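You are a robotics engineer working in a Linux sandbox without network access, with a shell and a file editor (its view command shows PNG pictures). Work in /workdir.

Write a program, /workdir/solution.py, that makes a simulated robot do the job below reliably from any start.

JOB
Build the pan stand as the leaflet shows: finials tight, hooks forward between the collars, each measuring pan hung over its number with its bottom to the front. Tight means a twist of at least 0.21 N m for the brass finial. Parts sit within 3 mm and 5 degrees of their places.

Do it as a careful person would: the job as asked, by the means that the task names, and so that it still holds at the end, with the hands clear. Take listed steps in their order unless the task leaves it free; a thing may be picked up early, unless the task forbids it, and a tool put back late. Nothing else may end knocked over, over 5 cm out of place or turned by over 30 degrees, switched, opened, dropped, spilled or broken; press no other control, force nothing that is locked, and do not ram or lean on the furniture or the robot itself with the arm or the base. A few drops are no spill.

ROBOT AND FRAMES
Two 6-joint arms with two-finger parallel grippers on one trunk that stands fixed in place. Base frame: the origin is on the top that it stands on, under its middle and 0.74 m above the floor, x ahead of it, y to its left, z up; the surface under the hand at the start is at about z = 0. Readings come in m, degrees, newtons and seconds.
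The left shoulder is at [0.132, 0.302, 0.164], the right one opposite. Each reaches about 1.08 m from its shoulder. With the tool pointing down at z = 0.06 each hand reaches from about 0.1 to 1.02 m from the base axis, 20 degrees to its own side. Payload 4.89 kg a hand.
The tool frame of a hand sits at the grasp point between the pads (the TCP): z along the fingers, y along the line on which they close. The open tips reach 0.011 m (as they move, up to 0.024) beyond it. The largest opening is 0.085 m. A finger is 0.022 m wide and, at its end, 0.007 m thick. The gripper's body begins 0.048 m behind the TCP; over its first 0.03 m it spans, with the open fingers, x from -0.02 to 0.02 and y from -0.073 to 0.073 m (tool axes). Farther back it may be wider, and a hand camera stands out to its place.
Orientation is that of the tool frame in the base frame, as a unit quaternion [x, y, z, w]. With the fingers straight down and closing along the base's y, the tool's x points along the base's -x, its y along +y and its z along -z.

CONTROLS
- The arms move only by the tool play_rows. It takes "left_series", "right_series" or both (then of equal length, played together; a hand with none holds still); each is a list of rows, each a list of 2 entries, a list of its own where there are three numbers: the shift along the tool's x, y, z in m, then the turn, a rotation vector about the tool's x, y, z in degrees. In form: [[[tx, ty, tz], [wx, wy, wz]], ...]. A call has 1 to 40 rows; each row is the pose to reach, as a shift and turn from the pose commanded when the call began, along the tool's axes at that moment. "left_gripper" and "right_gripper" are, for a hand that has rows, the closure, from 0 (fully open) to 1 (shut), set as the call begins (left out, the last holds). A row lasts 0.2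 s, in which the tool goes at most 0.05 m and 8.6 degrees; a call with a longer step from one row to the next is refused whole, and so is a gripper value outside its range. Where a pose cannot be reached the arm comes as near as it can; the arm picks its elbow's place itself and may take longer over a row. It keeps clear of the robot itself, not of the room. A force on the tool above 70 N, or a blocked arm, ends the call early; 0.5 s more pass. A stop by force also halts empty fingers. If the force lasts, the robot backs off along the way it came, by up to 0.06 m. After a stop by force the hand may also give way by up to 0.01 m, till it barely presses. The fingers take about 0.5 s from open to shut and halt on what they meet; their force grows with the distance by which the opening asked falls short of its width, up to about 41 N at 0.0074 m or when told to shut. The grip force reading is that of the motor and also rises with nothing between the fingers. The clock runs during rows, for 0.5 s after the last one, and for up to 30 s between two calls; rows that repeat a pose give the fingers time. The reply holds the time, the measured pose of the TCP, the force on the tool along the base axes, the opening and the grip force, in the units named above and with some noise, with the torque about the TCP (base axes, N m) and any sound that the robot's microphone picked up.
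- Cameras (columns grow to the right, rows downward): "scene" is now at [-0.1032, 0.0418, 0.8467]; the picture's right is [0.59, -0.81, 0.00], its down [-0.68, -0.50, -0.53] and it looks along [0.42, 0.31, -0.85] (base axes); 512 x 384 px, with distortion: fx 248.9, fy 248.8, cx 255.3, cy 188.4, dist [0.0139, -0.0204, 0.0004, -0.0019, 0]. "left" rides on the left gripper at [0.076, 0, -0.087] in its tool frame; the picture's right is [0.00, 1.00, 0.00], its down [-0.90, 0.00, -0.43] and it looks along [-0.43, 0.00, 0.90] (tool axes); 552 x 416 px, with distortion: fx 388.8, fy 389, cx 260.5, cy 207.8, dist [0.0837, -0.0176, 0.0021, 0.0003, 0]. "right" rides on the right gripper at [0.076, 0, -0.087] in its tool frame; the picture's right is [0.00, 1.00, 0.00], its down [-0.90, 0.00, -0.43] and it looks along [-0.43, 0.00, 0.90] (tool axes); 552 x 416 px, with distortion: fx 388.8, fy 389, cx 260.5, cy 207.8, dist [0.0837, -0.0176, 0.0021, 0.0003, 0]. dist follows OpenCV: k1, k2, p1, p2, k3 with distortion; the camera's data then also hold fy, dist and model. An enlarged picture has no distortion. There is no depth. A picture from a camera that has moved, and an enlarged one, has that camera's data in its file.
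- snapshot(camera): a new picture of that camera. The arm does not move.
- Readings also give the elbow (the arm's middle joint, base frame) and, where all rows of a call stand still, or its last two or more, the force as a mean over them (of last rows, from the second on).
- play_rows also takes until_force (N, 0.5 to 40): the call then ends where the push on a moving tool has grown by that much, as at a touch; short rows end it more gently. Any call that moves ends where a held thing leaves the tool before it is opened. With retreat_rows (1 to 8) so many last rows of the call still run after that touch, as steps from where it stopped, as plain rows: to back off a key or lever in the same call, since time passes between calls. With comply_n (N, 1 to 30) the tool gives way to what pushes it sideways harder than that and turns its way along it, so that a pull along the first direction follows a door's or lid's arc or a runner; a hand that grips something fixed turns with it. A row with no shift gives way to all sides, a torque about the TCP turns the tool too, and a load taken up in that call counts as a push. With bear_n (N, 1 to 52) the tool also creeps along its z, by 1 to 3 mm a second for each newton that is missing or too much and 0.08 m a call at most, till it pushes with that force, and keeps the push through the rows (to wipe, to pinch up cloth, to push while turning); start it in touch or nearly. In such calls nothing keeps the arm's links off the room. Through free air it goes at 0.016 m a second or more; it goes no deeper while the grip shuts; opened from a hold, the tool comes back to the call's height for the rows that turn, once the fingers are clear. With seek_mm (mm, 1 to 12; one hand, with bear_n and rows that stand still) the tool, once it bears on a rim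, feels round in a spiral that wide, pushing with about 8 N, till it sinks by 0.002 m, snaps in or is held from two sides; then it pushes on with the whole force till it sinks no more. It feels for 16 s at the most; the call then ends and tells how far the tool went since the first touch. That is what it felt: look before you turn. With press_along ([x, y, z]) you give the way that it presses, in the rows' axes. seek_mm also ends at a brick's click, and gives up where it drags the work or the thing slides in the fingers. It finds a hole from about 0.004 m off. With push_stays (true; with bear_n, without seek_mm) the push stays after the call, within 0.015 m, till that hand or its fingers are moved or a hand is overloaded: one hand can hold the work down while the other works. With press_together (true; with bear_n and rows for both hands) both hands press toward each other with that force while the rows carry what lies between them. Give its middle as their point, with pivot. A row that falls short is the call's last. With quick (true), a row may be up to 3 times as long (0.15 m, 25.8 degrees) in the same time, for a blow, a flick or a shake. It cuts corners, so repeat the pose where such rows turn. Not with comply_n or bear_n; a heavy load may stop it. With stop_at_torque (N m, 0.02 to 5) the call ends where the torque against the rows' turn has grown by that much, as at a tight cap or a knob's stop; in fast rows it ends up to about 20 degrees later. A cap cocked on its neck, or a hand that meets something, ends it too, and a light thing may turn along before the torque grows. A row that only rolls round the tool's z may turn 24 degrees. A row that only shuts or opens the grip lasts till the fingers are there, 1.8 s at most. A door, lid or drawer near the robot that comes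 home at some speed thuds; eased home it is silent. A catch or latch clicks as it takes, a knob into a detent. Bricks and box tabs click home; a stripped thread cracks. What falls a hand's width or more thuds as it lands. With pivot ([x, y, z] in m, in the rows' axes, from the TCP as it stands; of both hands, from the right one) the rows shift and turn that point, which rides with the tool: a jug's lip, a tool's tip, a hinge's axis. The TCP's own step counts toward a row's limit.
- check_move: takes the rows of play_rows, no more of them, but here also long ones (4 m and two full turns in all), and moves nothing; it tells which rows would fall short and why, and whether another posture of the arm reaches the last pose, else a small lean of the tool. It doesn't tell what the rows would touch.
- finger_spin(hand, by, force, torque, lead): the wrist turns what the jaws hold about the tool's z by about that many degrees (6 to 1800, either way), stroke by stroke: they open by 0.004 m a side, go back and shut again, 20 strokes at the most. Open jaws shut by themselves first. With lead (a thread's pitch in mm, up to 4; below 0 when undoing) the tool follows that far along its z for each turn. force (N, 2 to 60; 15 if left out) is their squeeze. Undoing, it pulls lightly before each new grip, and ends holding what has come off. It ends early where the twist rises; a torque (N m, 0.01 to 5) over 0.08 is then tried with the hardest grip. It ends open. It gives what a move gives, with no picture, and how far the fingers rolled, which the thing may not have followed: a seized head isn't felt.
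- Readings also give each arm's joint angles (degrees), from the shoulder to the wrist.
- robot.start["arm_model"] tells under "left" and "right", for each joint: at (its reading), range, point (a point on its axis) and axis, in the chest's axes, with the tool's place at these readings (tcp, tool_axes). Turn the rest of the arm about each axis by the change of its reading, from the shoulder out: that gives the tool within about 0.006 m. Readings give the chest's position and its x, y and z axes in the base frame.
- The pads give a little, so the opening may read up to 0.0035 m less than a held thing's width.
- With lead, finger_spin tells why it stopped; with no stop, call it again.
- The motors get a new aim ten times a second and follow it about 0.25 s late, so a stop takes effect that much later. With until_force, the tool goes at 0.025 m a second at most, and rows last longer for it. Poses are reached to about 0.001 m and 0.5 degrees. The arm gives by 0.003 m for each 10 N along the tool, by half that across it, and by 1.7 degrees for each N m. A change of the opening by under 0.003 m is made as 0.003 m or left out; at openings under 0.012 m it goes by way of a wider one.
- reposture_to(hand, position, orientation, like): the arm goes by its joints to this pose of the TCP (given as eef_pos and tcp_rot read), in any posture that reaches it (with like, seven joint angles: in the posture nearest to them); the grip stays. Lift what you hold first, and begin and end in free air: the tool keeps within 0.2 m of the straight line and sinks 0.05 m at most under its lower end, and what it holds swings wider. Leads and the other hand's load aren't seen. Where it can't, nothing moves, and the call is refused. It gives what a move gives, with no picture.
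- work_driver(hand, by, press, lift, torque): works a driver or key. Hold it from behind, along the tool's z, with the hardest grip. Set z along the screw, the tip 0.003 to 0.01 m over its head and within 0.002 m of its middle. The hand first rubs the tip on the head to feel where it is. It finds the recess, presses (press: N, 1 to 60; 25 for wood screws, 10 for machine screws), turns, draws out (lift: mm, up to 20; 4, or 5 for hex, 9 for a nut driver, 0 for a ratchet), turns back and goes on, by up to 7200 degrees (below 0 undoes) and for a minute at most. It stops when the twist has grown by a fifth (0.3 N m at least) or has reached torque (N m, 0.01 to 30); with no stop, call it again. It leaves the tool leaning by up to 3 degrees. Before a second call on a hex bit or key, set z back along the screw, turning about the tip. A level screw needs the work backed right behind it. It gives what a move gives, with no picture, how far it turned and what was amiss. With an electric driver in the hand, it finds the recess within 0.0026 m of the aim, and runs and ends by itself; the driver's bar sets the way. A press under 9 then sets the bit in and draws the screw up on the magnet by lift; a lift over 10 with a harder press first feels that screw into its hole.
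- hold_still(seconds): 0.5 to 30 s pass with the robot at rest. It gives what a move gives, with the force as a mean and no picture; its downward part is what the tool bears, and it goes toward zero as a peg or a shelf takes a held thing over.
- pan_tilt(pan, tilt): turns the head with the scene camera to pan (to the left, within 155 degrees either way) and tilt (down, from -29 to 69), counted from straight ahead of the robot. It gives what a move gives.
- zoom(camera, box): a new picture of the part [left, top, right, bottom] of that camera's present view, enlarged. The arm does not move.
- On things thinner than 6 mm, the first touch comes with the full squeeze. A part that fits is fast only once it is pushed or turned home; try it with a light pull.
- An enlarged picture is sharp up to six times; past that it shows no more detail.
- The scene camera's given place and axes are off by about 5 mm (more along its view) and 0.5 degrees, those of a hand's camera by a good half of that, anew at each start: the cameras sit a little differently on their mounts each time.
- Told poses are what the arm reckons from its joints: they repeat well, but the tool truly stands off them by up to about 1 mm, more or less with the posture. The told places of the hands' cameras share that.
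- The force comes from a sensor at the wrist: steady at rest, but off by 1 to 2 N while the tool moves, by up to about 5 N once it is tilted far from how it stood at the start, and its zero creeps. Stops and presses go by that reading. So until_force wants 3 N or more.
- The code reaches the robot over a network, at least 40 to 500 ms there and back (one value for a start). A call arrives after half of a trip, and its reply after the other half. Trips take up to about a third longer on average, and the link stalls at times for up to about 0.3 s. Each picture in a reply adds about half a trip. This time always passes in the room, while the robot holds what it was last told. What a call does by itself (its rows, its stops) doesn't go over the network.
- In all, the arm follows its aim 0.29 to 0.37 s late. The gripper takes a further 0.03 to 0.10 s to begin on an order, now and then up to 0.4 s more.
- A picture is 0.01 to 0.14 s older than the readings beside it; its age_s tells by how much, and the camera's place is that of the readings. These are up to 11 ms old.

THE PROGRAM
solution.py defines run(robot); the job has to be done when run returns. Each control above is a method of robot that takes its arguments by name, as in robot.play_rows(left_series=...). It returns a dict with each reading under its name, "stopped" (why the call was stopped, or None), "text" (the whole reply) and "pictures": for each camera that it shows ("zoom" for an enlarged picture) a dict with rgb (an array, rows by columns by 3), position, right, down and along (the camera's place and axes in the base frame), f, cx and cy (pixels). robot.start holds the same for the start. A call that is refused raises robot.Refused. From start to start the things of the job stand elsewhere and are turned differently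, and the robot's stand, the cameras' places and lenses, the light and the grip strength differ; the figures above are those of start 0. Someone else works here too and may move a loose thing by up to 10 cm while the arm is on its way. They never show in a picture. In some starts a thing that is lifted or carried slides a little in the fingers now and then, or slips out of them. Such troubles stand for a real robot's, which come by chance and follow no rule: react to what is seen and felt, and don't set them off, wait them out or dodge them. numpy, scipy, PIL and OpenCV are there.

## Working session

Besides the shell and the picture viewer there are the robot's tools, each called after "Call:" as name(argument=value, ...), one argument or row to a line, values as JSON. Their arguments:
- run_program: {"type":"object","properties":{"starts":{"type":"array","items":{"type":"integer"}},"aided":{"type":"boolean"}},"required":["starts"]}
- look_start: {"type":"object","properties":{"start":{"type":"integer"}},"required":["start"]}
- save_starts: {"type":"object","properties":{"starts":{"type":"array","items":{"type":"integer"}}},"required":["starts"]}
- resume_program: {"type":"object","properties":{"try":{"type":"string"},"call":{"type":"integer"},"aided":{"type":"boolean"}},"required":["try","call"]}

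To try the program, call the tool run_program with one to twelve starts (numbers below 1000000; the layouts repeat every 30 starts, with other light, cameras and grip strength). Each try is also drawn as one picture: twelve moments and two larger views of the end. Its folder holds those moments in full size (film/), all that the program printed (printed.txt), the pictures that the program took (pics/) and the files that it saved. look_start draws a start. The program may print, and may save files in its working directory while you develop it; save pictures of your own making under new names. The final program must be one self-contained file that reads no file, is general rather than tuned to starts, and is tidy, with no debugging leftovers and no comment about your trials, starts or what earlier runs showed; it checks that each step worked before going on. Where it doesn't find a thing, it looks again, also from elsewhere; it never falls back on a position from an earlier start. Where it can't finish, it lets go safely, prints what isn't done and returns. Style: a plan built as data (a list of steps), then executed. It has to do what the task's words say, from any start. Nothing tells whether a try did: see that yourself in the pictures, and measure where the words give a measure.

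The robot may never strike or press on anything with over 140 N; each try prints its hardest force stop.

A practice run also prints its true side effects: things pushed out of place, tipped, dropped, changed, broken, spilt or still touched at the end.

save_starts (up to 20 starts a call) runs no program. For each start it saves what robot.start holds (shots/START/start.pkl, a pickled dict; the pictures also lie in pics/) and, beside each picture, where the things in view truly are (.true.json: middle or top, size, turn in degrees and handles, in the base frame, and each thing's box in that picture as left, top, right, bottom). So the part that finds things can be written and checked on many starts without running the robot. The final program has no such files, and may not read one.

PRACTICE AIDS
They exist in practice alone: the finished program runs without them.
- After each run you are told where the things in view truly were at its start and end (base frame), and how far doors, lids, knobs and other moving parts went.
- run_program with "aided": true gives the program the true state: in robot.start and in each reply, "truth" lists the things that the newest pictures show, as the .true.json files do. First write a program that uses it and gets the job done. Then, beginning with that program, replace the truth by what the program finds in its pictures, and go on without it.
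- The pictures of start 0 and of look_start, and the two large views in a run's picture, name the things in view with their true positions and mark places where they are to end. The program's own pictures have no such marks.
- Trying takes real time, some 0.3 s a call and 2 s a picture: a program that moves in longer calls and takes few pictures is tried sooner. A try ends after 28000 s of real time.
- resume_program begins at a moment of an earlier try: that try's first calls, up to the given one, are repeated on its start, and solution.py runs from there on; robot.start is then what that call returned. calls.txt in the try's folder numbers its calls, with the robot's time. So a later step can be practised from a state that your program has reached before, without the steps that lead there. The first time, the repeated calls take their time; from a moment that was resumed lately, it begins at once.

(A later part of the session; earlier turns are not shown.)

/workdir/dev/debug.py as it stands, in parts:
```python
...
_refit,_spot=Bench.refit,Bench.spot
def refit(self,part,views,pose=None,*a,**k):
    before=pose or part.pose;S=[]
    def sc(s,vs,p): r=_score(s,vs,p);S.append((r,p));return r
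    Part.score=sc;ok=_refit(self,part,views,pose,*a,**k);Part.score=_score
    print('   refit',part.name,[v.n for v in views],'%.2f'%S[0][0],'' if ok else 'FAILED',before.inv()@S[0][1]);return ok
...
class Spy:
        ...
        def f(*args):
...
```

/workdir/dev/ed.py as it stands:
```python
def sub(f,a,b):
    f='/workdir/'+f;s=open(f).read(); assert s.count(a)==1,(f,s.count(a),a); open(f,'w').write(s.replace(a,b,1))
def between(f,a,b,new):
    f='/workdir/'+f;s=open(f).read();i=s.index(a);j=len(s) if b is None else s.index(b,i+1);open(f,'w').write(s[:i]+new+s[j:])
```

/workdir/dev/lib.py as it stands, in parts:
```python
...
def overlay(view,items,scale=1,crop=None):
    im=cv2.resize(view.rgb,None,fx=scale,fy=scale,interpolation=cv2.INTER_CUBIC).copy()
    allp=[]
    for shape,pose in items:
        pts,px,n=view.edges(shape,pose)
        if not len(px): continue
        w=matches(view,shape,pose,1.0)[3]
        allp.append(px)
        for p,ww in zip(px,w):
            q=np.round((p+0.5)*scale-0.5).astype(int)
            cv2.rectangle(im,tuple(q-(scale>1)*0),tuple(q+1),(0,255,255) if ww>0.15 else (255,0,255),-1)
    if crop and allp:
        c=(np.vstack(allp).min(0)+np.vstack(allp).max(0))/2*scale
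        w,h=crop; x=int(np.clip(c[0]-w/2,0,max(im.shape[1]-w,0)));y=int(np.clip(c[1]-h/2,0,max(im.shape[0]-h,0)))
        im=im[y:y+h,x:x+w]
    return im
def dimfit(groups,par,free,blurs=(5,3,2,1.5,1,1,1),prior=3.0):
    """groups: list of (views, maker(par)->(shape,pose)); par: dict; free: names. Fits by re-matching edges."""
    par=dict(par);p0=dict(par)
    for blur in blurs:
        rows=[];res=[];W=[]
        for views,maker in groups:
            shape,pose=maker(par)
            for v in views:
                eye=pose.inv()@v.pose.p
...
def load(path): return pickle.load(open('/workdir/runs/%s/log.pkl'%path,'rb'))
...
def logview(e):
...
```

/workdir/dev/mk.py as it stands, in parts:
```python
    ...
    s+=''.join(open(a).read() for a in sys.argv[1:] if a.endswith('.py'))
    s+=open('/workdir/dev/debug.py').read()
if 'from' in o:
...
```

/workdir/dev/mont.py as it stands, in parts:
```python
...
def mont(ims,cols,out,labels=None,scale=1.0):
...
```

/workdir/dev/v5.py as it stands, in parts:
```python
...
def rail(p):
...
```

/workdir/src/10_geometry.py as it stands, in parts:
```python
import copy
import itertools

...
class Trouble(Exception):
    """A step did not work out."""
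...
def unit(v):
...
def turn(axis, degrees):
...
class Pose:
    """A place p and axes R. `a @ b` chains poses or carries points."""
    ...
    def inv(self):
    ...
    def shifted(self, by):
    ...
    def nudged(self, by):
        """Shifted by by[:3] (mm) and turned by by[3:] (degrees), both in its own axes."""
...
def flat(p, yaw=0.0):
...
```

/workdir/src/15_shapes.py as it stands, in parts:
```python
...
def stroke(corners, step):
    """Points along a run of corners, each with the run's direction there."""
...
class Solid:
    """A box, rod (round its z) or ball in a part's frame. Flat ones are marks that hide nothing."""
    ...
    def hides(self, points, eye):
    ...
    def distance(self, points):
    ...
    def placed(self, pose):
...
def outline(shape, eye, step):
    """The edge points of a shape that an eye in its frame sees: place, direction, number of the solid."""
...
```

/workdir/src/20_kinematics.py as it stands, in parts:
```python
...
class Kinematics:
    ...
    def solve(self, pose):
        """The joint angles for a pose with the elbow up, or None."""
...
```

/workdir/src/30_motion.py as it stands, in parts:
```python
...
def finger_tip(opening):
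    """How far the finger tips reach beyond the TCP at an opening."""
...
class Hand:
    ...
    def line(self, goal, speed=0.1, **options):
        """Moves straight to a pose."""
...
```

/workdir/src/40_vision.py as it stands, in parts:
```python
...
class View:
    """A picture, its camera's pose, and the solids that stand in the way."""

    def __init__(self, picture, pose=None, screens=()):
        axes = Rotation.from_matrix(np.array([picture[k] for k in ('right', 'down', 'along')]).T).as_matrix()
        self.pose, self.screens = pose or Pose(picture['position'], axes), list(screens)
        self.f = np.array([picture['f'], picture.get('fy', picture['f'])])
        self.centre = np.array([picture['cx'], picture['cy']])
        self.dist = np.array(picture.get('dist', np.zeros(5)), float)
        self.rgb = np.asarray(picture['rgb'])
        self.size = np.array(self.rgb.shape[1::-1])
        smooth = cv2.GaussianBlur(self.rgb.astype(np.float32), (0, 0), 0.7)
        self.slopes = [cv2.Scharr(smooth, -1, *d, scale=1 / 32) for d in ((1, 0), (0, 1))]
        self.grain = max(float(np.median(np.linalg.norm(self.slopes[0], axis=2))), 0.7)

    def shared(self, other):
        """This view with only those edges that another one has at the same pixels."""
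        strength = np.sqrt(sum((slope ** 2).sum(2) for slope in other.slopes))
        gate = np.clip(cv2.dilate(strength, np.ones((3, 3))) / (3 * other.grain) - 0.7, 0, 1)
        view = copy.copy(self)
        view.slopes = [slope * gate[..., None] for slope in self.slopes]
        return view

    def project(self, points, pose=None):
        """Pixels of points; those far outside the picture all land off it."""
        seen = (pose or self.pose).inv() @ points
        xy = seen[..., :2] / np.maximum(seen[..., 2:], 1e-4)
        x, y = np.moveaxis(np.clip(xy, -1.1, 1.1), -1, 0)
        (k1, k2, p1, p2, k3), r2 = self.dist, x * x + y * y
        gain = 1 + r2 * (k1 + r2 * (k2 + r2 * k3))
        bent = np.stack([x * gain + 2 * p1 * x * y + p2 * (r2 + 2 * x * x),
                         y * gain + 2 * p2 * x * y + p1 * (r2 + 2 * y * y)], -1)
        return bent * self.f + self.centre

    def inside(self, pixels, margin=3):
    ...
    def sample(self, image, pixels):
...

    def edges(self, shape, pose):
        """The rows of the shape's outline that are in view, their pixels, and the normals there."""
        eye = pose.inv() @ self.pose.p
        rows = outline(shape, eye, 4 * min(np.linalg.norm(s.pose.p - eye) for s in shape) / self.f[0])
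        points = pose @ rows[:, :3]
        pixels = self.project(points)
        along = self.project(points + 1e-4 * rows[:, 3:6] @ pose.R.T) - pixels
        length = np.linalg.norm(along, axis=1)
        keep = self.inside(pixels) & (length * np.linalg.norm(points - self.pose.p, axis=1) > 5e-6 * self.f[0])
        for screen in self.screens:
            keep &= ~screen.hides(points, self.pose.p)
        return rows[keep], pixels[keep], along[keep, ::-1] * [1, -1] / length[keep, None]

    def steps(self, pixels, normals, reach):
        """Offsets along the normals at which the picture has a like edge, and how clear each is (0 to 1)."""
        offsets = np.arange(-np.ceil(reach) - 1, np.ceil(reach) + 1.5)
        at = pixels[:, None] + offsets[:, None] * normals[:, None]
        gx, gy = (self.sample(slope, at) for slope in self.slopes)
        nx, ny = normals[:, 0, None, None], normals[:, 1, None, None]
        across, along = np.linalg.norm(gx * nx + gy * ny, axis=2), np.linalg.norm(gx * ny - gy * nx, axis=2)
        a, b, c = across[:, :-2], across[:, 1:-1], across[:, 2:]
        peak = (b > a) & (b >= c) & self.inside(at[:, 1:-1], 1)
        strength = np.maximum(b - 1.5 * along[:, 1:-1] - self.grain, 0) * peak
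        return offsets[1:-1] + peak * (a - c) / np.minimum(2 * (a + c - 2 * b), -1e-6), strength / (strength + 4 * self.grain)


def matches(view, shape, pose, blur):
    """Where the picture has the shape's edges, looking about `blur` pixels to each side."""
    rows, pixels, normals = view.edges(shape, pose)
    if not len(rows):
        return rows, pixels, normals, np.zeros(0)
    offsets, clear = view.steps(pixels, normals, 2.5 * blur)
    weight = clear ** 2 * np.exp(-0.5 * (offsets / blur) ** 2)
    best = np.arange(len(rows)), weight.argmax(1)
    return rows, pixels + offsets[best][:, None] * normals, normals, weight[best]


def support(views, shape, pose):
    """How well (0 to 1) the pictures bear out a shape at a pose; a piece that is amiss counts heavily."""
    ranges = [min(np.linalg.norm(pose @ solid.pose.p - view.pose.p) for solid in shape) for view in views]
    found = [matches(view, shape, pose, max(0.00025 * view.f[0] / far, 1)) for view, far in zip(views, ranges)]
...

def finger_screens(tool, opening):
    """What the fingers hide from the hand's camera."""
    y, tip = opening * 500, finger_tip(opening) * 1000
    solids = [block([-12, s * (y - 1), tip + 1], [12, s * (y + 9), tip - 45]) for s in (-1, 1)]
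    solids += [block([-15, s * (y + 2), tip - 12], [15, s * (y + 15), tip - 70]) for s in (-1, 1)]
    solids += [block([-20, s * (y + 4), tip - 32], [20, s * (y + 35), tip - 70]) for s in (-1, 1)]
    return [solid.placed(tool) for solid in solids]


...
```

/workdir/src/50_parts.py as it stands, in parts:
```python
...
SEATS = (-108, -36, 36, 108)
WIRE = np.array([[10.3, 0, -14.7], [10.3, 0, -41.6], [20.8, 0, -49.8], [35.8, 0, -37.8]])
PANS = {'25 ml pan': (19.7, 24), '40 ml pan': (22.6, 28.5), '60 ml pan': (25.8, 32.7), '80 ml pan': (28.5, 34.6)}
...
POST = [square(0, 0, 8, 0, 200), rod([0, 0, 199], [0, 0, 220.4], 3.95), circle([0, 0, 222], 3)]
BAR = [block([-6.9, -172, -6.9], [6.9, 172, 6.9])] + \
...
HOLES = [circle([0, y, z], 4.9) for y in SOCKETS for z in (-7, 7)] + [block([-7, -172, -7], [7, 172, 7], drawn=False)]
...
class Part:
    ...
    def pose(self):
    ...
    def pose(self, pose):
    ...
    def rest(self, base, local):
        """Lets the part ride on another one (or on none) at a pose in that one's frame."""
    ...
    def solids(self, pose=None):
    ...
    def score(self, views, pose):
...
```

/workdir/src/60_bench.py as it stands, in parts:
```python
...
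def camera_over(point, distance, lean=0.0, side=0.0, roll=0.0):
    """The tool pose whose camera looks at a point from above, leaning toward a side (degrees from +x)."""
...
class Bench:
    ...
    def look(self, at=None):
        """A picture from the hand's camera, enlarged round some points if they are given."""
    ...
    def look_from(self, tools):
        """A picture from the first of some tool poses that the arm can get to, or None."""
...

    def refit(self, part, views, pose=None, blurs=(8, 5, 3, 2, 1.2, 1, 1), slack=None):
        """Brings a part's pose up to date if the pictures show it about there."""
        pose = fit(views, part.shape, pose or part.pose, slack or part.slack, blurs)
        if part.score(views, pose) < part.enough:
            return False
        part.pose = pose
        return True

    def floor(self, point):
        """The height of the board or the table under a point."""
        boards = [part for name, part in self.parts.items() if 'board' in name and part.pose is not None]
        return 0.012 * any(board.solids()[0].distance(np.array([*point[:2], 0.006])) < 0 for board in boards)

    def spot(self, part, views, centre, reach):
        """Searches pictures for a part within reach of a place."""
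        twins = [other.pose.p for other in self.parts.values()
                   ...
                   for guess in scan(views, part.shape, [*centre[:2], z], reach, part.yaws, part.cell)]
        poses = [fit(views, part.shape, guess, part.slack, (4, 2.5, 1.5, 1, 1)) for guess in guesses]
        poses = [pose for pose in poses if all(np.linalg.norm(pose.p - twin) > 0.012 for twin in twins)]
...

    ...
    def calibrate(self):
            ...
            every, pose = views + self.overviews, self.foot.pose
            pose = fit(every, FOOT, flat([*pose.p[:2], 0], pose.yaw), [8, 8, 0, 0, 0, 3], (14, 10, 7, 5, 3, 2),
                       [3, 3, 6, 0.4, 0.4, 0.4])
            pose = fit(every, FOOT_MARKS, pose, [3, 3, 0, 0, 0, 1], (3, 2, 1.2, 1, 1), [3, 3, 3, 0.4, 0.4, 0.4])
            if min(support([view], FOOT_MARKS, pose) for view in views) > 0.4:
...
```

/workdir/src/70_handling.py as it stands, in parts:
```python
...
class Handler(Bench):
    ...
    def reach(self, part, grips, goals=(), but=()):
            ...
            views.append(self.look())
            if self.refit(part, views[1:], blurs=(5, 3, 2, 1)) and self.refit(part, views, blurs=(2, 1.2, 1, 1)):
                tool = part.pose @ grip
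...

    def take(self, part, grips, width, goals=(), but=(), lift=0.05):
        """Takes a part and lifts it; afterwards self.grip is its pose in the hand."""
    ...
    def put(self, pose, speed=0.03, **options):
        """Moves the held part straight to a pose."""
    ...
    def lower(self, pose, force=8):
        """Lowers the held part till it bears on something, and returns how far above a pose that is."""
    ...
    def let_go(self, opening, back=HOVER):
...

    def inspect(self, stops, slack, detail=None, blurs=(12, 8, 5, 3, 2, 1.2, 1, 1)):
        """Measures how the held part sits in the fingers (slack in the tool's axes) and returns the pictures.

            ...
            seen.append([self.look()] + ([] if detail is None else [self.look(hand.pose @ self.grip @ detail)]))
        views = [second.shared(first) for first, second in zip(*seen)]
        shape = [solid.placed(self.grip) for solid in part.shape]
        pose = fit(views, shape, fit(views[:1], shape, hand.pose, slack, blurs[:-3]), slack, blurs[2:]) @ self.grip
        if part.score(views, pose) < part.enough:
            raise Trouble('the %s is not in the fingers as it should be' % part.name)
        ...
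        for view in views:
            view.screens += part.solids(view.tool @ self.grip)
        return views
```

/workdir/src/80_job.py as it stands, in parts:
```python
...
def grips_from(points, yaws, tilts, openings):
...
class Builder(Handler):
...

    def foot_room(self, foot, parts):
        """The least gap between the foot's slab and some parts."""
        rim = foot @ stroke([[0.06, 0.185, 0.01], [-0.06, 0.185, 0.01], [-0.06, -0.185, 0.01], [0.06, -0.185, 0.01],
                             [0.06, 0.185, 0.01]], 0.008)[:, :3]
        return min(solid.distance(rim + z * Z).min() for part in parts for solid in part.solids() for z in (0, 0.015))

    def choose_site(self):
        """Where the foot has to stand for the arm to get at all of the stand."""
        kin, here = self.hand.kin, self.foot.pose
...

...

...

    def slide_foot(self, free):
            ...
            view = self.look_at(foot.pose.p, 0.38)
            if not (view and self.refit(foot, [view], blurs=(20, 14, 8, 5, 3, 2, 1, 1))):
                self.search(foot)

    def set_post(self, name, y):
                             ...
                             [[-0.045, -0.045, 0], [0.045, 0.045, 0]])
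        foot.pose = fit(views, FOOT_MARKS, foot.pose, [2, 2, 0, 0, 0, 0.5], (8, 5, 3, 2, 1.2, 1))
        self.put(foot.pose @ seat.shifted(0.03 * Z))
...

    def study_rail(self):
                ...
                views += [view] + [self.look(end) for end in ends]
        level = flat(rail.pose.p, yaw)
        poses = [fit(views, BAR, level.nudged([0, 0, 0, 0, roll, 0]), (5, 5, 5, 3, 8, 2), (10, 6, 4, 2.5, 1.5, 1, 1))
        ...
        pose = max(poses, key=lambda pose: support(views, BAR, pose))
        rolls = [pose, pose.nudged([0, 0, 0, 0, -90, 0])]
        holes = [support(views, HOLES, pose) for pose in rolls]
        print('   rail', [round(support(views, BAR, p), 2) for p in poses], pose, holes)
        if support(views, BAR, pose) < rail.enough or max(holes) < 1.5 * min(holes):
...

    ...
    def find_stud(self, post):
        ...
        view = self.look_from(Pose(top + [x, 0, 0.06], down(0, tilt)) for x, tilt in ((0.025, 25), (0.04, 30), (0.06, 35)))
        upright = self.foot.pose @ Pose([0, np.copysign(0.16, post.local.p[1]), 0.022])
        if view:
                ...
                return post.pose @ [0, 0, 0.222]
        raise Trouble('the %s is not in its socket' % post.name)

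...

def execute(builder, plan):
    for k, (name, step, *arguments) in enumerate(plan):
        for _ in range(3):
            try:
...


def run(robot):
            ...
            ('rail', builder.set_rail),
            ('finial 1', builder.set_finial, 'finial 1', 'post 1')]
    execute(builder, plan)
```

View /workdir/pics/a.png

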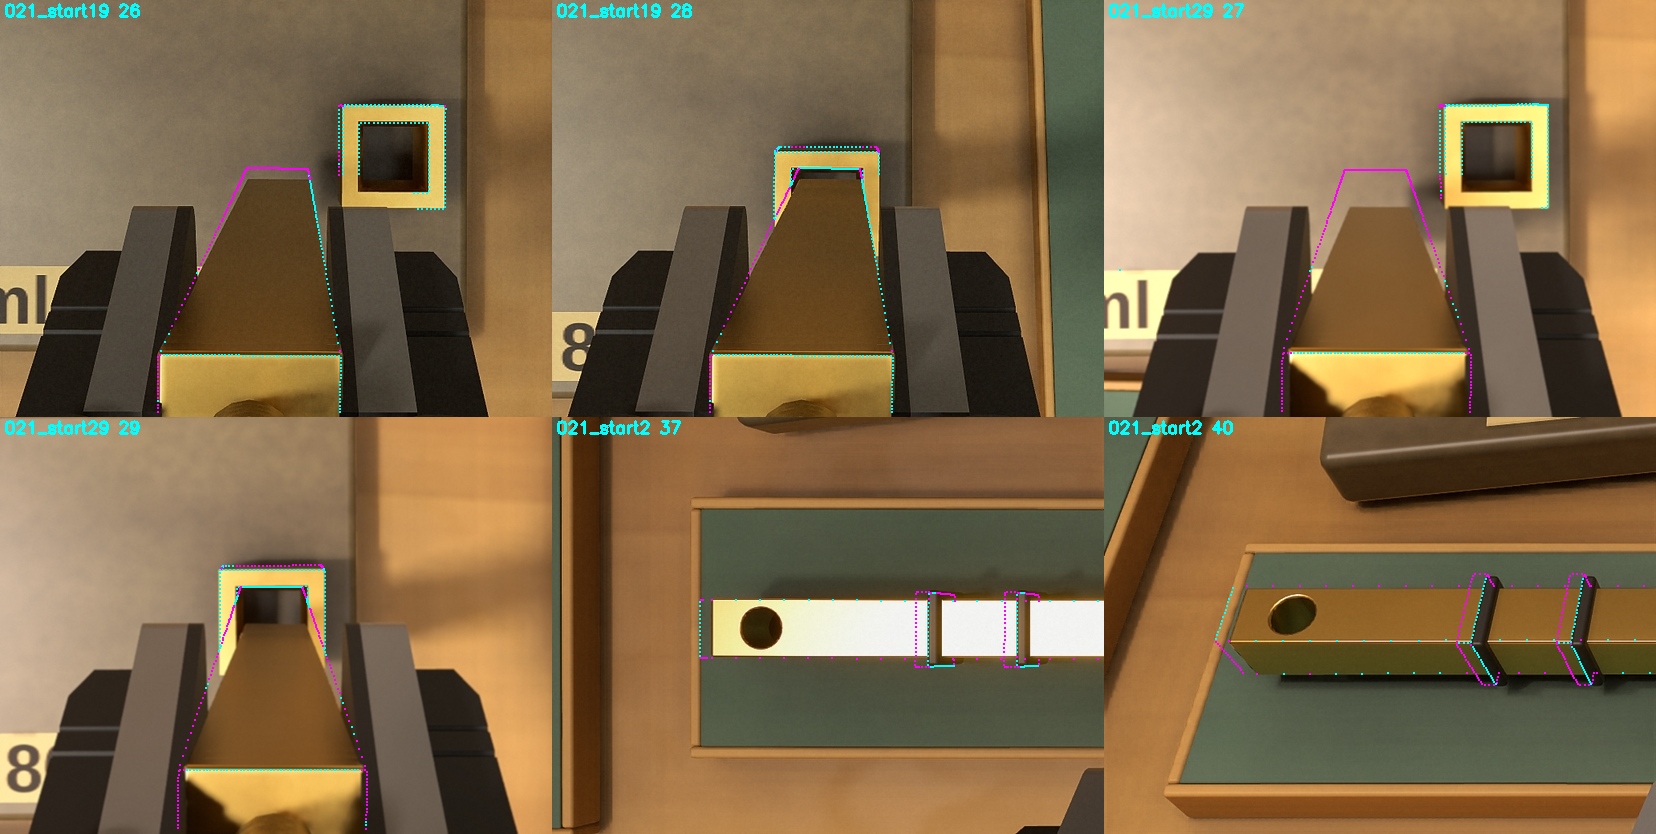

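```bash
cd /workdir/dev; cp -r ../src /tmp/src_old; python3 - <<'E'
from ed import *
between('src/40_vision.py','    def shared(','    def project(','')
sub('src/40_vision.py','''    """A picture, its camera's pose, and the solids that stand in the way."""
''','''    """A picture, its camera's pose, and the solids that stand in the way.

    With a twin, only those edges count that the twin has at the same pixels."""
''')
sub('src/40_vision.py',"        self.rgb = np.asarray(picture['rgb'])\n","        self.rgb, self.twin = np.asarray(picture['rgb']), None\n")
between('src/40_vision.py','    def edges(self, shape','def finger_screens','''    def edges(self, shape, pose):
        """The rows of the shape's outline that are in view, their pixels, the normals there,
        and by how many pixels an edge may lie off them and still count as met."""
        eye = pose.inv() @ self.pose.p
        far = max(min(solid.distance(eye) for solid in shape), 0.05)
        rows = outline(shape, eye, 4 * far / self.f[0])
        points = pose @ rows[:, :3]
        pixels = self.project(points)
        along = self.project(points + 1e-4 * rows[:, 3:6] @ pose.R.T) - pixels
        length, scale = np.linalg.norm(along, axis=1), self.f[0] / np.linalg.norm(points - self.pose.p, axis=1)
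        keep = self.inside(pixels) & (length > 5e-6 * scale)
        for screen in self.screens:
            keep &= ~screen.hides(points, self.pose.p)
        normals = along[keep, ::-1] * [1, -1] / length[keep, None]
        return rows[keep], pixels[keep], normals, np.maximum(0.00025 * scale[keep], 1)

    def steps(self, pixels, normals, reach):
        """Offsets along the normals at which the picture has a like edge, and how clear each is (0 to 1)."""
        offsets = np.arange(-np.ceil(reach) - 1, np.ceil(reach) + 1.5)
        at = pixels[:, None] + offsets[:, None] * normals[:, None]
        gx, gy = (self.sample(slope, at) for slope in self.slopes)
        nx, ny = normals[:, 0, None, None], normals[:, 1, None, None]
        across, along = np.linalg.norm(gx * nx + gy * ny, axis=2), np.linalg.norm(gx * ny - gy * nx, axis=2)
        a, b, c = across[:, :-2], across[:, 1:-1], across[:, 2:]
        peak = (b > a) & (b >= c) & self.inside(at[:, 1:-1], 1)
        strength = np.maximum(b - 1.5 * along[:, 1:-1] - self.grain, 0) * peak
        clear = (strength / (strength + 4 * self.grain)).astype(np.float32)
        if self.twin:
            clear = np.minimum(clear, cv2.dilate(self.twin.steps(pixels, normals, reach)[1], np.ones((1, 3))))
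        return offsets[1:-1] + peak * (a - c) / np.minimum(2 * (a + c - 2 * b), -1e-6), clear


def agreement(view, shape, pose):
    """For each visible point of a shape's outline, the number of its solid and how well (0 to 1) an edge meets it."""
    rows, pixels, normals, leeway = view.edges(shape, pose)
    if not len(rows):
        return np.zeros((0, 2))
    offsets, clear = view.steps(pixels, normals, 3 * leeway.max())
    return np.c_[rows[:, 6], (clear * np.exp(-0.25 * (offsets / leeway[:, None]) ** 2)).max(1)]


def support(views, shape, pose):
    """How well (0 to 1) the pictures bear out a shape at a pose; a piece that is amiss counts heavily."""
    piece, met = np.vstack([agreement(view, shape, pose) for view in views]).T
    if len(piece) < 15:
        return 0.0
    count = np.bincount(piece.astype(int))
    share = np.bincount(piece.astype(int), met) / np.maximum(count, 1)
    return float(np.exp(np.average(np.log(share + 0.02), weights=np.sqrt(count))))


def settle(starts, slope, offsets, clear, blurs):
    """Draws several states onto the nearest edges and returns the one that meets most.

    slope says how each outline point moves with the state, offsets and clear what edges lie across it."""
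    states, slope, offsets, clear = (np.array(a, np.float32) for a in (starts, slope, offsets, clear))
    products = (slope[:, :, None] * slope[:, None]).reshape(len(slope), -1)
    for k, blur in enumerate(blurs):
        miss = offsets - (states @ slope.T)[..., None]
        weight = clear ** 2 * np.exp(-0.5 * np.minimum((miss / blur) ** 2, 60))
        best = weight.argmax(2)[..., None]
        miss, weight = (np.take_along_axis(a, best, 2)[..., 0] for a in (miss, weight))
        merit = np.sqrt(weight).sum(1) - 0.002 * len(slope) * (states ** 2).sum(1)
        keep = np.argsort(-merit)[:max(len(states) * 2 // 3, 1) if k else None]
        states, miss, weight = states[keep], miss[keep], weight[keep]
        trust = weight / (blur ** 2 + 4 * miss ** 2)
        normal = (trust @ products).reshape(-1, *states.shape[1:] * 2) + np.eye(states.shape[1], dtype=np.float32)
        states = states + np.linalg.solve(normal, ((trust * miss) @ slope - states)[..., None])[..., 0]
    return states[0]


def fit(views, shape, pose, slack, mount_slack=None, spreads=(1, 0.3, 0, 0)):
    """The pose near a guess at which a shape's edges lie on those in the pictures.

    slack says how far it may be off along and about its own axes (mm, degrees). With mount_slack
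    the cameras' poses get one shared correction too, which is left in the views."""
    slack = np.r_[slack, np.zeros(6) if mount_slack is None else mount_slack]
    ways, cameras = np.diag(slack)[slack > 0], [view.pose for view in views]
    state, dice = np.zeros(len(ways)), np.random.default_rng(0)
    for spread in spreads:
        found = []
        for view, camera in zip(views, cameras):
            now = state @ ways
            rows, pixels, normals, leeway = view.edges(shape, pose.nudged(now[:6]))
            if spread:
                rows, pixels, normals, leeway = (a[::1 + len(a) * len(views) // 600] for a in (rows, pixels, normals, leeway))
            if not len(rows):
                continue
            moved = [view.project(pose.nudged(s[:6]) @ rows[:, :3], camera.nudged(s[6:])) for s in now + 0.001 * ways]
            slope = ((moved - pixels) * normals).sum(2).T / 0.001
            reach = np.minimum(4 * leeway + 2 * spread * np.linalg.norm(slope, axis=1), 110)
            offsets, clear = view.steps(pixels, normals, reach.max())
            clearest = np.argsort(-clear * (np.abs(offsets) < reach[:, None]), axis=1)[:, :8]
            offsets, clear = (np.take_along_axis(a, clearest, 1) for a in (offsets, clear))
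            found.append((slope / leeway[:, None], (offsets + (slope @ state)[:, None]) / leeway[:, None], clear))
        if not found:
            break
        starts = state + spread * dice.normal(size=(1 + int(160 * spread), len(ways)))
        starts[0] = state
        state = settle(starts, *(np.vstack(a) for a in zip(*found)),
                       (6, 4, 3, 2, 1.5, 1.2, 1, 1) if spread else (1.5, 1.2, 1, 1, 1))
        for view, camera in zip(views, cameras):
            view.pose = camera.nudged((state @ ways)[6:])
    return pose.nudged((state @ ways)[:6])


''')
sub('src/10_geometry.py',"import copy\n","")
sub('dev/lib.py',"pts,px,n=view.edges(shape,pose)","pts,px,n,_=view.edges(shape,pose)")
sub('dev/lib.py',"w=matches(view,shape,pose,1.0)[3]","w=agreement(view,shape,pose)[:,1]**2")
sub('dev/lib.py',"def dimfit(",'''def matches(view, shape, pose, blur):
    rows, pixels, normals,_ = view.edges(shape, pose)
    if not len(rows):
        return rows, pixels, normals, np.zeros(0)
    offsets, clear = view.steps(pixels, normals, 2.5 * blur)
    weight = clear ** 2 * np.exp(-0.5 * (offsets / blur) ** 2)
    best = np.arange(len(rows)), weight.argmax(1)
    return rows, pixels + offsets[best][:, None] * normals, normals, weight[best]
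def dimfit(''')
E
cat > v20.py <<'E'
from lib import *
ims=[];lab=[]
for run in ('021_start19','021_start29','021_start2','017_start0'):
    L=load(run)
    for n,e in enumerate(L):
        if e['held'] and 'post' in e['held'] and n>=3 and e['f'][0]>500 and L[n-3]['held'] and L[n-2]['f'][0]>500 and L[n-3]['call']>e['call']-5:
            V=[logview(L[k]) for k in range(n-3,n+1)];V[2].twin,V[3].twin=V[0],V[1]
            g=Pose(*e['grip']);t=time.time()
            shape=[s.placed(g) for s in POST]
            p=fit(V[2:],shape,V[2].tool,[3,0.5,3,0.5,3,0.5])
            print(run,n,'%.2f'%support(V[2:],shape,p),g.inv()@V[2].tool.inv()@p@g,'%.2fs'%(time.time()-t))
            if len(ims)<9: V[3].screens=[];ims.append(overlay(V[3],[(shape,p)]));lab.append('%s %d'%(run,n))
for run,n0,P in (('021_start2',36,flat([0.470,0.5175,0.025],0)),('020_start0',17,flat([0.4185,0.4664,0.0144],0.9))):
    L=load(run);V=[logview(L[k]) for k in range(n0,n0+6)];t=time.time()
    p=fit(V,BAR,P,(6,6,6,2,18,2));print(run,p,support(V,BAR,p),[support(V,HOLES,p.nudged([0,0,0,0,r,0])) for r in(0,90)],time.time()-t)
    ims.append(overlay(V[4],[(BAR,p)]));lab.append(run)
mont(ims,4,'/workdir/pics/a.png',lab)
E
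python3 v20.py
```

```text
021_start19 21 0.70 [-0.4  0.8  1.2] mm [-0.    0.25  0.31] deg 0.07s
021_start19 28 0.72 [0.2 0.6 1. ] mm [-0.18 -0.07  0.21] deg 0.07s
021_start19 32 0.74 [2.9 0.2 1. ] mm [-0.02 -0.9   0.03] deg 0.07s
021_start19 36 0.74 [ 5.2 -1.7  2.4] mm [-0.04 -1.66 -0.44] deg 0.06s
021_start29 22 0.64 [ 0.4  0.9 -1.5] mm [-0.16  0.17  0.31] deg 0.07s
021_start29 29 0.70 [ 7.7 -0.1 -4.6] mm [-0.37 -1.98 -0.02] deg 0.07s
021_start29 33 0.70 [10.1  1.3 -4.1] mm [-0.11 -2.58  0.35] deg 0.07s
021_start29 37 0.70 [11.3  3.  -2.2] mm [-0.05 -3.02  0.82] deg 0.06s
021_start2 22 0.74 [ 0.1  0.7 -1.7] mm [0.02 0.31 0.1 ] deg 0.07s
021_start2 30 0.70 [ 1.1  0.8 -1.3] mm [-0.36  0.14  0.18] deg 0.07s
017_start0 21 0.79 [ 0.4  0.3 -3.8] mm [-0.02 -0.01  0.08] deg 0.07s
017_start0 28 0.71 [-0.7  0.3 -3.5] mm [-0.    0.34  0.07] deg 0.07s
021_start2 [470.3 520.5  23.9] mm [-0.01  0.43 -0.  ] deg 0.626114593981454 [0.6081051460778532, 0.0910122287469757] 0.23218369483947754
020_start0 [423.3 467.   18.5] mm [  0.23 -14.35   0.77] deg 0.512531552498258 [0.5032733852659304, 0.0584791208611094] 0.24779415130615234
```

View /workdir/pics/a.png

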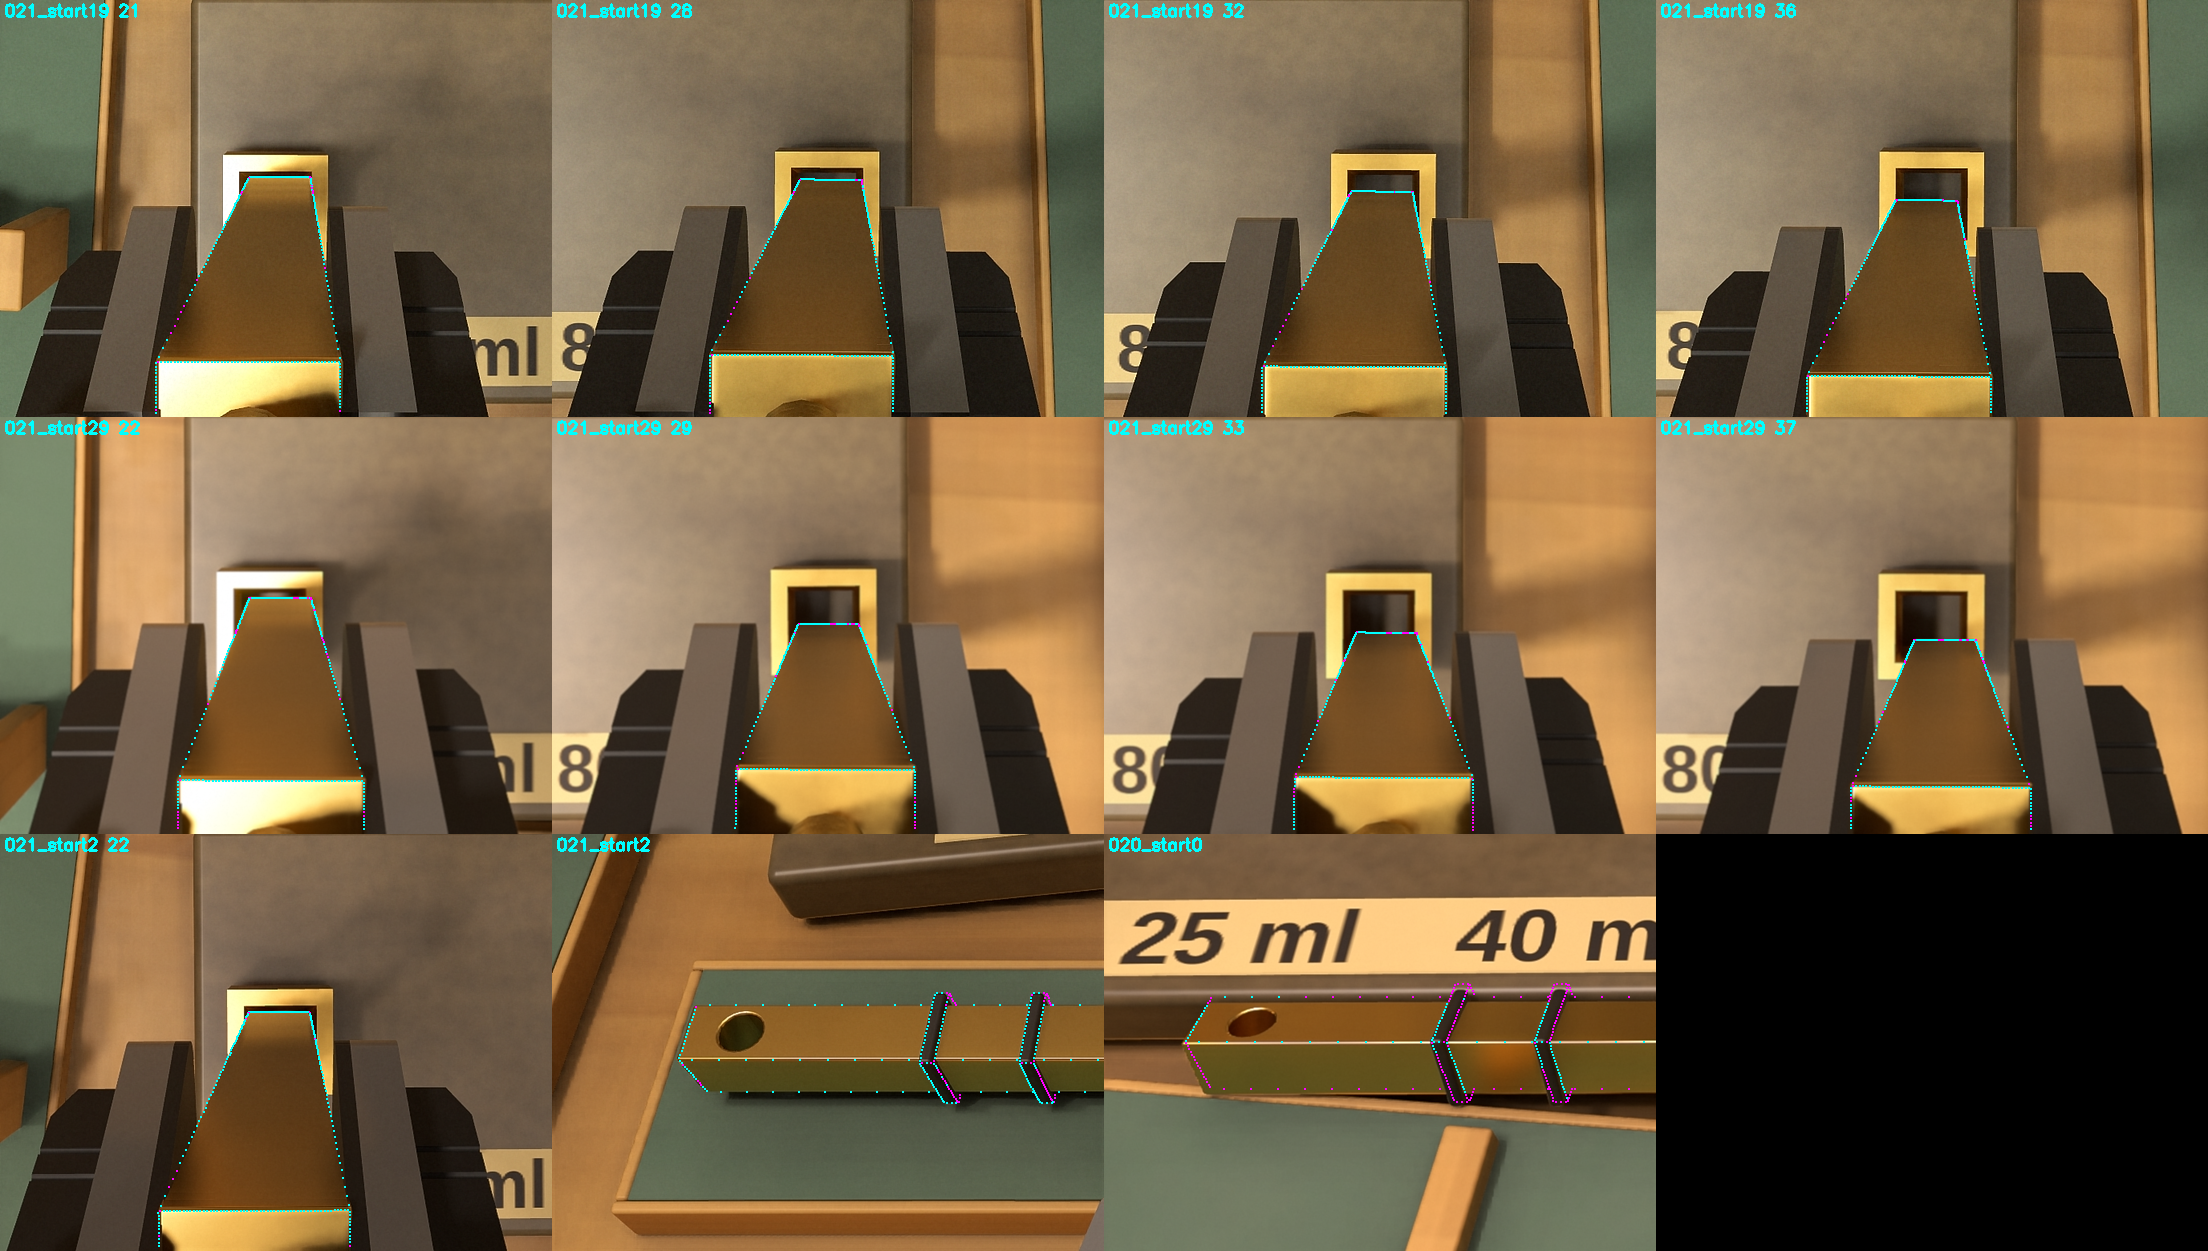

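```bash
cd /workdir/dev; python3 - <<'E'
from ed import *
between('src/60_bench.py','    def refit(','    def floor(','''    def refit(self, part, views, slack=None):
        """Brings a part's pose up to date if the pictures show it about there."""
        pose = fit(views, part.shape, part.pose, slack or part.slack)
        if part.score(views, pose) < part.enough:
            return False
        part.pose = pose
        return True

''')
sub('src/60_bench.py',"fit(views, part.shape, guess, part.slack, (4, 2.5, 1.5, 1, 1))","fit(views, part.shape, guess, part.slack, spreads=(0.4, 0, 0))")
sub('src/60_bench.py',"[8, 8, 0, 0, 0, 3], (14, 10, 7, 5, 3, 2),\n                       [3, 3, 6, 0.4, 0.4, 0.4])","[5, 5, 0, 0, 0, 1], [3, 3, 6, 0.4, 0.4, 0.4], (1, 0.5, 0.2))")
sub('src/60_bench.py',"[3, 3, 0, 0, 0, 1], (3, 2, 1.2, 1, 1), [3, 3, 3, 0.4, 0.4, 0.4])","[3, 3, 0, 0, 0, 1], [3, 3, 3, 0.4, 0.4, 0.4], (0.1, 0, 0))")
sub('src/70_handling.py',"if self.refit(part, views[1:], blurs=(5, 3, 2, 1)) and self.refit(part, views, blurs=(2, 1.2, 1, 1)):","if self.refit(part, views[1:]) and self.refit(part, views):")
sub('src/70_handling.py',"detail=None, blurs=(12, 8, 5, 3, 2, 1.2, 1, 1)):","detail=None):")
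between('src/70_handling.py',"        views = [second.shared","        if part.score(",'''        views = seen[1]
        for view, twin in zip(views, seen[0]):
            view.twin = twin
        pose = fit(views, [solid.placed(self.grip) for solid in part.shape], hand.pose, slack) @ self.grip
''')
sub('src/70_handling.py',"            view.screens += part.solids(view.tool @ self.grip)","            view.twin, view.screens = None, view.screens + part.solids(view.tool @ self.grip)")
sub('src/80_job.py',"self.refit(foot, [view], blurs=(20, 14, 8, 5, 3, 2, 1, 1))","self.refit(foot, [view])")
sub('src/80_job.py',"[2, 2, 0, 0, 0, 0.5], (8, 5, 3, 2, 1.2, 1))","[2, 2, 0, 0, 0, 0.5])")
between('src/80_job.py',"        level = flat(rail.pose.p, yaw)","        rolls = [","        pose = fit(views, BAR, flat(rail.pose.p, yaw), (6, 6, 6, 2, 18, 2), spreads=(1, 0.5, 0.2, 0, 0))\n")
sub('src/80_job.py',"[round(support(views, BAR, p), 2) for p in poses]","round(support(views, BAR, pose), 2)")
between('src/80_job.py',"        upright = self.foot","        raise Trouble('the %s is not in its socket'",'''        post.rest(self.foot, Pose([0, np.copysign(0.16, post.local.p[1]), 0.022]))
        if view:
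            views = [view, self.look(top + [[-0.02, -0.02, 0], [0.02, 0.02, 0]])]
            view.screens = views[1].screens = view.screens + (self.rail.solids() if self.rail.base else [])
            if self.refit(post, views, (0.2, 0.2, 0, 1, 1, 1)):
                return post.pose @ [0, 0, 0.222]
''')
between('src/80_job.py',"    def foot_room(","    def choose_site(",'''    def foot_room(self, foot, parts):
        """The least gap, seen from above, between the foot's slab and the main bodies of some parts."""
        rim = foot @ stroke([[0.06, 0.185, 0], [-0.06, 0.185, 0], [-0.06, -0.185, 0], [0.06, -0.185, 0], [0.06, 0.185, 0]], 0.008)[:, :3]
        bodies = [part.solids()[0] for part in parts]
        return min(Solid('box', flat(body.pose.p, part.pose.yaw), [*body.half[:2], 1]).distance(rim).min()
                   for part, body in zip(parts, bodies))

''')
sub('dev/debug.py',"def refit(self,part,views,pose=None,*a,**k):\n    before=pose or part.pose","def refit(self,part,views,*a,**k):\n    before=part.pose")
sub('dev/debug.py',"_refit(self,part,views,pose,*a,**k)","_refit(self,part,views,*a,**k)")
E
cat t_survey.py | head -50; cat v14.py
```

```text
import pickle
np.set_printoptions(precision=3,suppress=True,linewidth=200)
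LOG=[]
def run(robot):
    W=Pose()
    TR={}
    def note(r):
        seen={}
        for t in r['truth']: seen.setdefault(t['name'],[]).append(t)
        for k,v in seen.items():
            if len(v)>=len(TR.get(k,[])): TR[k]=v
    note(robot.start)
    obst=[box(W,[-1,-2,-1],[-0.235,2,2]),box(W,[-1,-2,-1],[1,2,0]),box(W,[-0.16,-0.04,0],[0,0.04,0.9]),box(W,[-1,0,0.72],[0.1,2,0.8])]
    def obstacles():
        o=list(obst)
        for t in TR.get('square brass post',[]):
            if np.hypot(t['centre'][0]-0.06,t['centre'][1]-0.42)>0.25: o.append(box(Pose(t['centre']),[-0.009,-0.009,-0.12],[0.009,0.009,0.113]))
        return o
    H=Hand(robot,obstacles)
    p=np.array(robot.start['right_eef_pos']);d=np.array([0.45,-0.35,0.33])-p
    robot.play_rows(right_series=[[(down().T@d*s).tolist(),[0,0,0]] for s in eased(20)])
    r=robot.pan_tilt(pan=-110,tilt=69);print(list(r['pictures']))
    r=robot.snapshot(camera='scene');r['tag']='wall';LOG.append(r)
    def snap(tag):
        r=robot.snapshot(camera='left');r['hand']=H.reply;r['tag']=tag;LOG.append(r);note(r);return r
    def go(P,tag):
        try: H.go(P,speed=0.24)
        except Trouble as e: print(tag,e);return
        if 'leant' in H.reply['text']: print(H.reply['text'])
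        snap(tag)
    for y in (0.14,0.48,0.82):
        go(Pose([0.41,y,0.31],down(0,25)),'survey')
    f=TR['limestone foot'][0]
    c=np.array(f['centre']);a=np.radians(f['yaw']);u=np.array([np.cos(a),np.sin(a),0]);B=c+0.16*u
    B[0]=max(B[0],0.3)
    for yaw,h in((0,0.25),(90,0.25),(180,0.25),(180,0.13),(0,0.13),(-90,0.13)):
        go(Pose([B[0]+0.01,B[1],h],down(yaw)),'calib')
    r=TR['collared brass rail'][0]
    go(Pose([*r['centre'][:2],0.25],down(0)),'rail')
    go(Pose([*r['centre'][:2],0.10],down(wrap(r['yaw'],180)%180)),'railhover')
    go(Pose([*TR['tiny measuring pan'][0]['centre'][:2],0.11],down(90,-25)).shifted([0.03,0.04,0]),'pan')
    t=TR['square brass post'][-1]
    go(Pose([t['centre'][0]+0.045,t['centre'][1],0.27],down(t['yaw']-90,25)),'post')
    t=TR['saddle hook'][1]
    go(Pose([*t['centre'][:2],0.15],down(t['yaw']-180)),'hook')
    t=TR['brass finial'][1]
    go(Pose([*t['centre'][:2],0.11],down(0)),'finial')
    pickle.dump(LOG,open('log.pkl','wb'))
from lib import *
for st in (0,17,20,26,3):
    L=load('011_start%d'%st);A=[];b=[];rots=[]
    for r in L[1:]:
        T,_=toolof(r);c=View(pic(r)).told
        A.append(np.c_[T.R,np.eye(3)]);b.append(c.p-T.p);rots.append(Rotation.from_matrix((T.R@CAMERA.R).T@c.R).as_rotvec(degrees=True))
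    A=np.vstack(A);b=np.concatenate(b);x=np.linalg.lstsq(A,b,rcond=None)[0]
    print(st,'mount',x[:3]*1000,'world',x[3:]*1000,'rms %.2f'%(np.std(A@x-b)*1000),'rot',np.mean(rots,0),np.std(rots,0))
    if st==17: print(np.round(np.array(rots).T,2))
```

```bash
cd /workdir/dev; python3 - <<'E'
from ed import *
between('src/80_job.py',"def execute(","def execute(",'') if 0 else None
sub('src/80_job.py','''

def execute(''','''
    def set_hook(self, name, y):
        """Brings a hook's longer front plate against the rail and lowers it along that."""
        hand, hook, rail = self.hand, self.parts[name], self.rail
        seat = Pose([0, y, 0.0092])
        self.take(hook, lambda: grips_from([[0, 0, 0.0137]], (90, -90), (0, 12, -12, 24), [0.032]), 0.019,
                  [rail.pose @ seat.shifted(0.04 * Z)], lift=0.04)
        over = rail.pose @ seat.shifted([0.003, 0, 0.03])
        views = self.inspect([over @ Pose([0.018, 0.01, 0.004]), over], [2, 0.3, 2, 0.5, 4, 0.5],
                             [[-0.02, -0.02, 0], [0.04, 0.02, -0.05]])
        if not self.refit(rail, views, (4, 2, 0.3, 0.05, 0.3, 0.3)):
            raise Trouble('the rail is not to be seen under the hook')
        for offset in ([0.003, 0, 0.025], [0.003, 0, 0.0155], [-0.0012, 0, 0.0155]):
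            self.put(rail.pose @ seat.shifted(offset), 0.02, until_force=6)
            print('    ', (rail.pose @ seat).inv() @ hand.pose @ self.grip, hand.force)
        short = self.lower(rail.pose @ seat.shifted(-0.0008 * X), 8)
        print('   short', short, hand.force)
        if short > 0.004:
            hand.line(hand.aim.shifted(0.02 * Z), 0.03)
            raise Trouble('the %s does not go over the rail' % name)
        self.let_go(0.032)
        hook.rest(rail, seat)
        view = self.look()
        print('   hook', self.refit(rail, [view], (4, 2, 0.3, 0.05, 0.3, 0.3)), self.refit(hook, [view]), hook.local)

    def hang_pan(self, name, hook):
        hand, pan, hook, rail = self.hand, self.parts[name], self.parts[hook], self.rail
        radius, depth = np.array(PANS[name]) / 1000
        ring = np.array([radius + 0.0523, 0, 0.00125 - depth])
        low, tip = WIRE[2:] / 1000
        way = unit(tip - low)

        def hung(point, lean):
            R = turn(Y, -lean) @ np.array([Z, -Y, X]).T
            return hook.pose @ Pose(point - R @ ring, R)

        view = self.look_from(camera_over(hook.pose @ low, 0.17, lean, rail.pose.yaw, rail.pose.yaw) for lean in (45, 55, 35))
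        views = [view, self.look(hook.pose @ [[0, -0.04, 0.01], [0.04, 0.04, -0.055]])]
        print('   seen', self.refit(rail, views, (4, 2, 0.3, 0.05, 0.3, 0.3)), self.refit(hook, views, (0.3, 2, 0.3, 1, 2, 2)), hook.local)
        height = finger_tip(2 * radius) - min(depth - 0.005, 0.024)
        self.take(pan, lambda: grips_from([[0, 0, height]], (135, -135, 125, -125), (0, -12, 12, -24), [2 * radius + 0.018]), 2 * radius,
                  [hung(tip + 0.02 * way, 12), hung(low, -8)], [hook])
        print('   width', hand.opening)
        before = hung(tip + 0.015 * way, 12)
        views = self.inspect([before.shifted([0.02, 0.012, 0.012]), before], [2, 0.5, 2, 1, 3, 3],
                             ring + [[-0.03, -0.03, 0], [0.03, 0.03, 0]])
        for pose in (hung(tip + 0.005 * way, 12), hung(tip - 0.008 * way, 12), hung(low + 0.001 * way, 5), hung(low - 0.003 * Z, -8)):
            print('    ', self.put(pose, 0.02, until_force=5), hand.force)
            self.look(hand.pose @ self.grip @ (ring + [[-0.03, -0.03, 0], [0.03, 0.03, 0]]))
        self.let_go(2 * radius + 0.014)
        pan.rest(hook, hook.pose.inv() @ pan.pose)
        before = pan.pose
        print('   pan', self.refit(pan, [self.look()], (3, 3, 6, 3, 6, 3)), before.inv() @ pan.pose)


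def execute(''')
sub('src/80_job.py',"""'finial 1', 'post 1')]
""","""'finial 1', 'post 1'),
            ('finial 2', builder.set_finial, 'finial 2', 'post 2')]
    plan += [('hook %d' % k, builder.set_hook, 'hook %d' % (5 - k), y / 1000) for k, y in enumerate(SEATS, 1)]
    plan += [(name, builder.hang_pan, name, 'hook %d' % (5 - k)) for k, name in enumerate(PANS, 1)]
""")
E
python3 mk.py until=10
```

```text
(no output)
```

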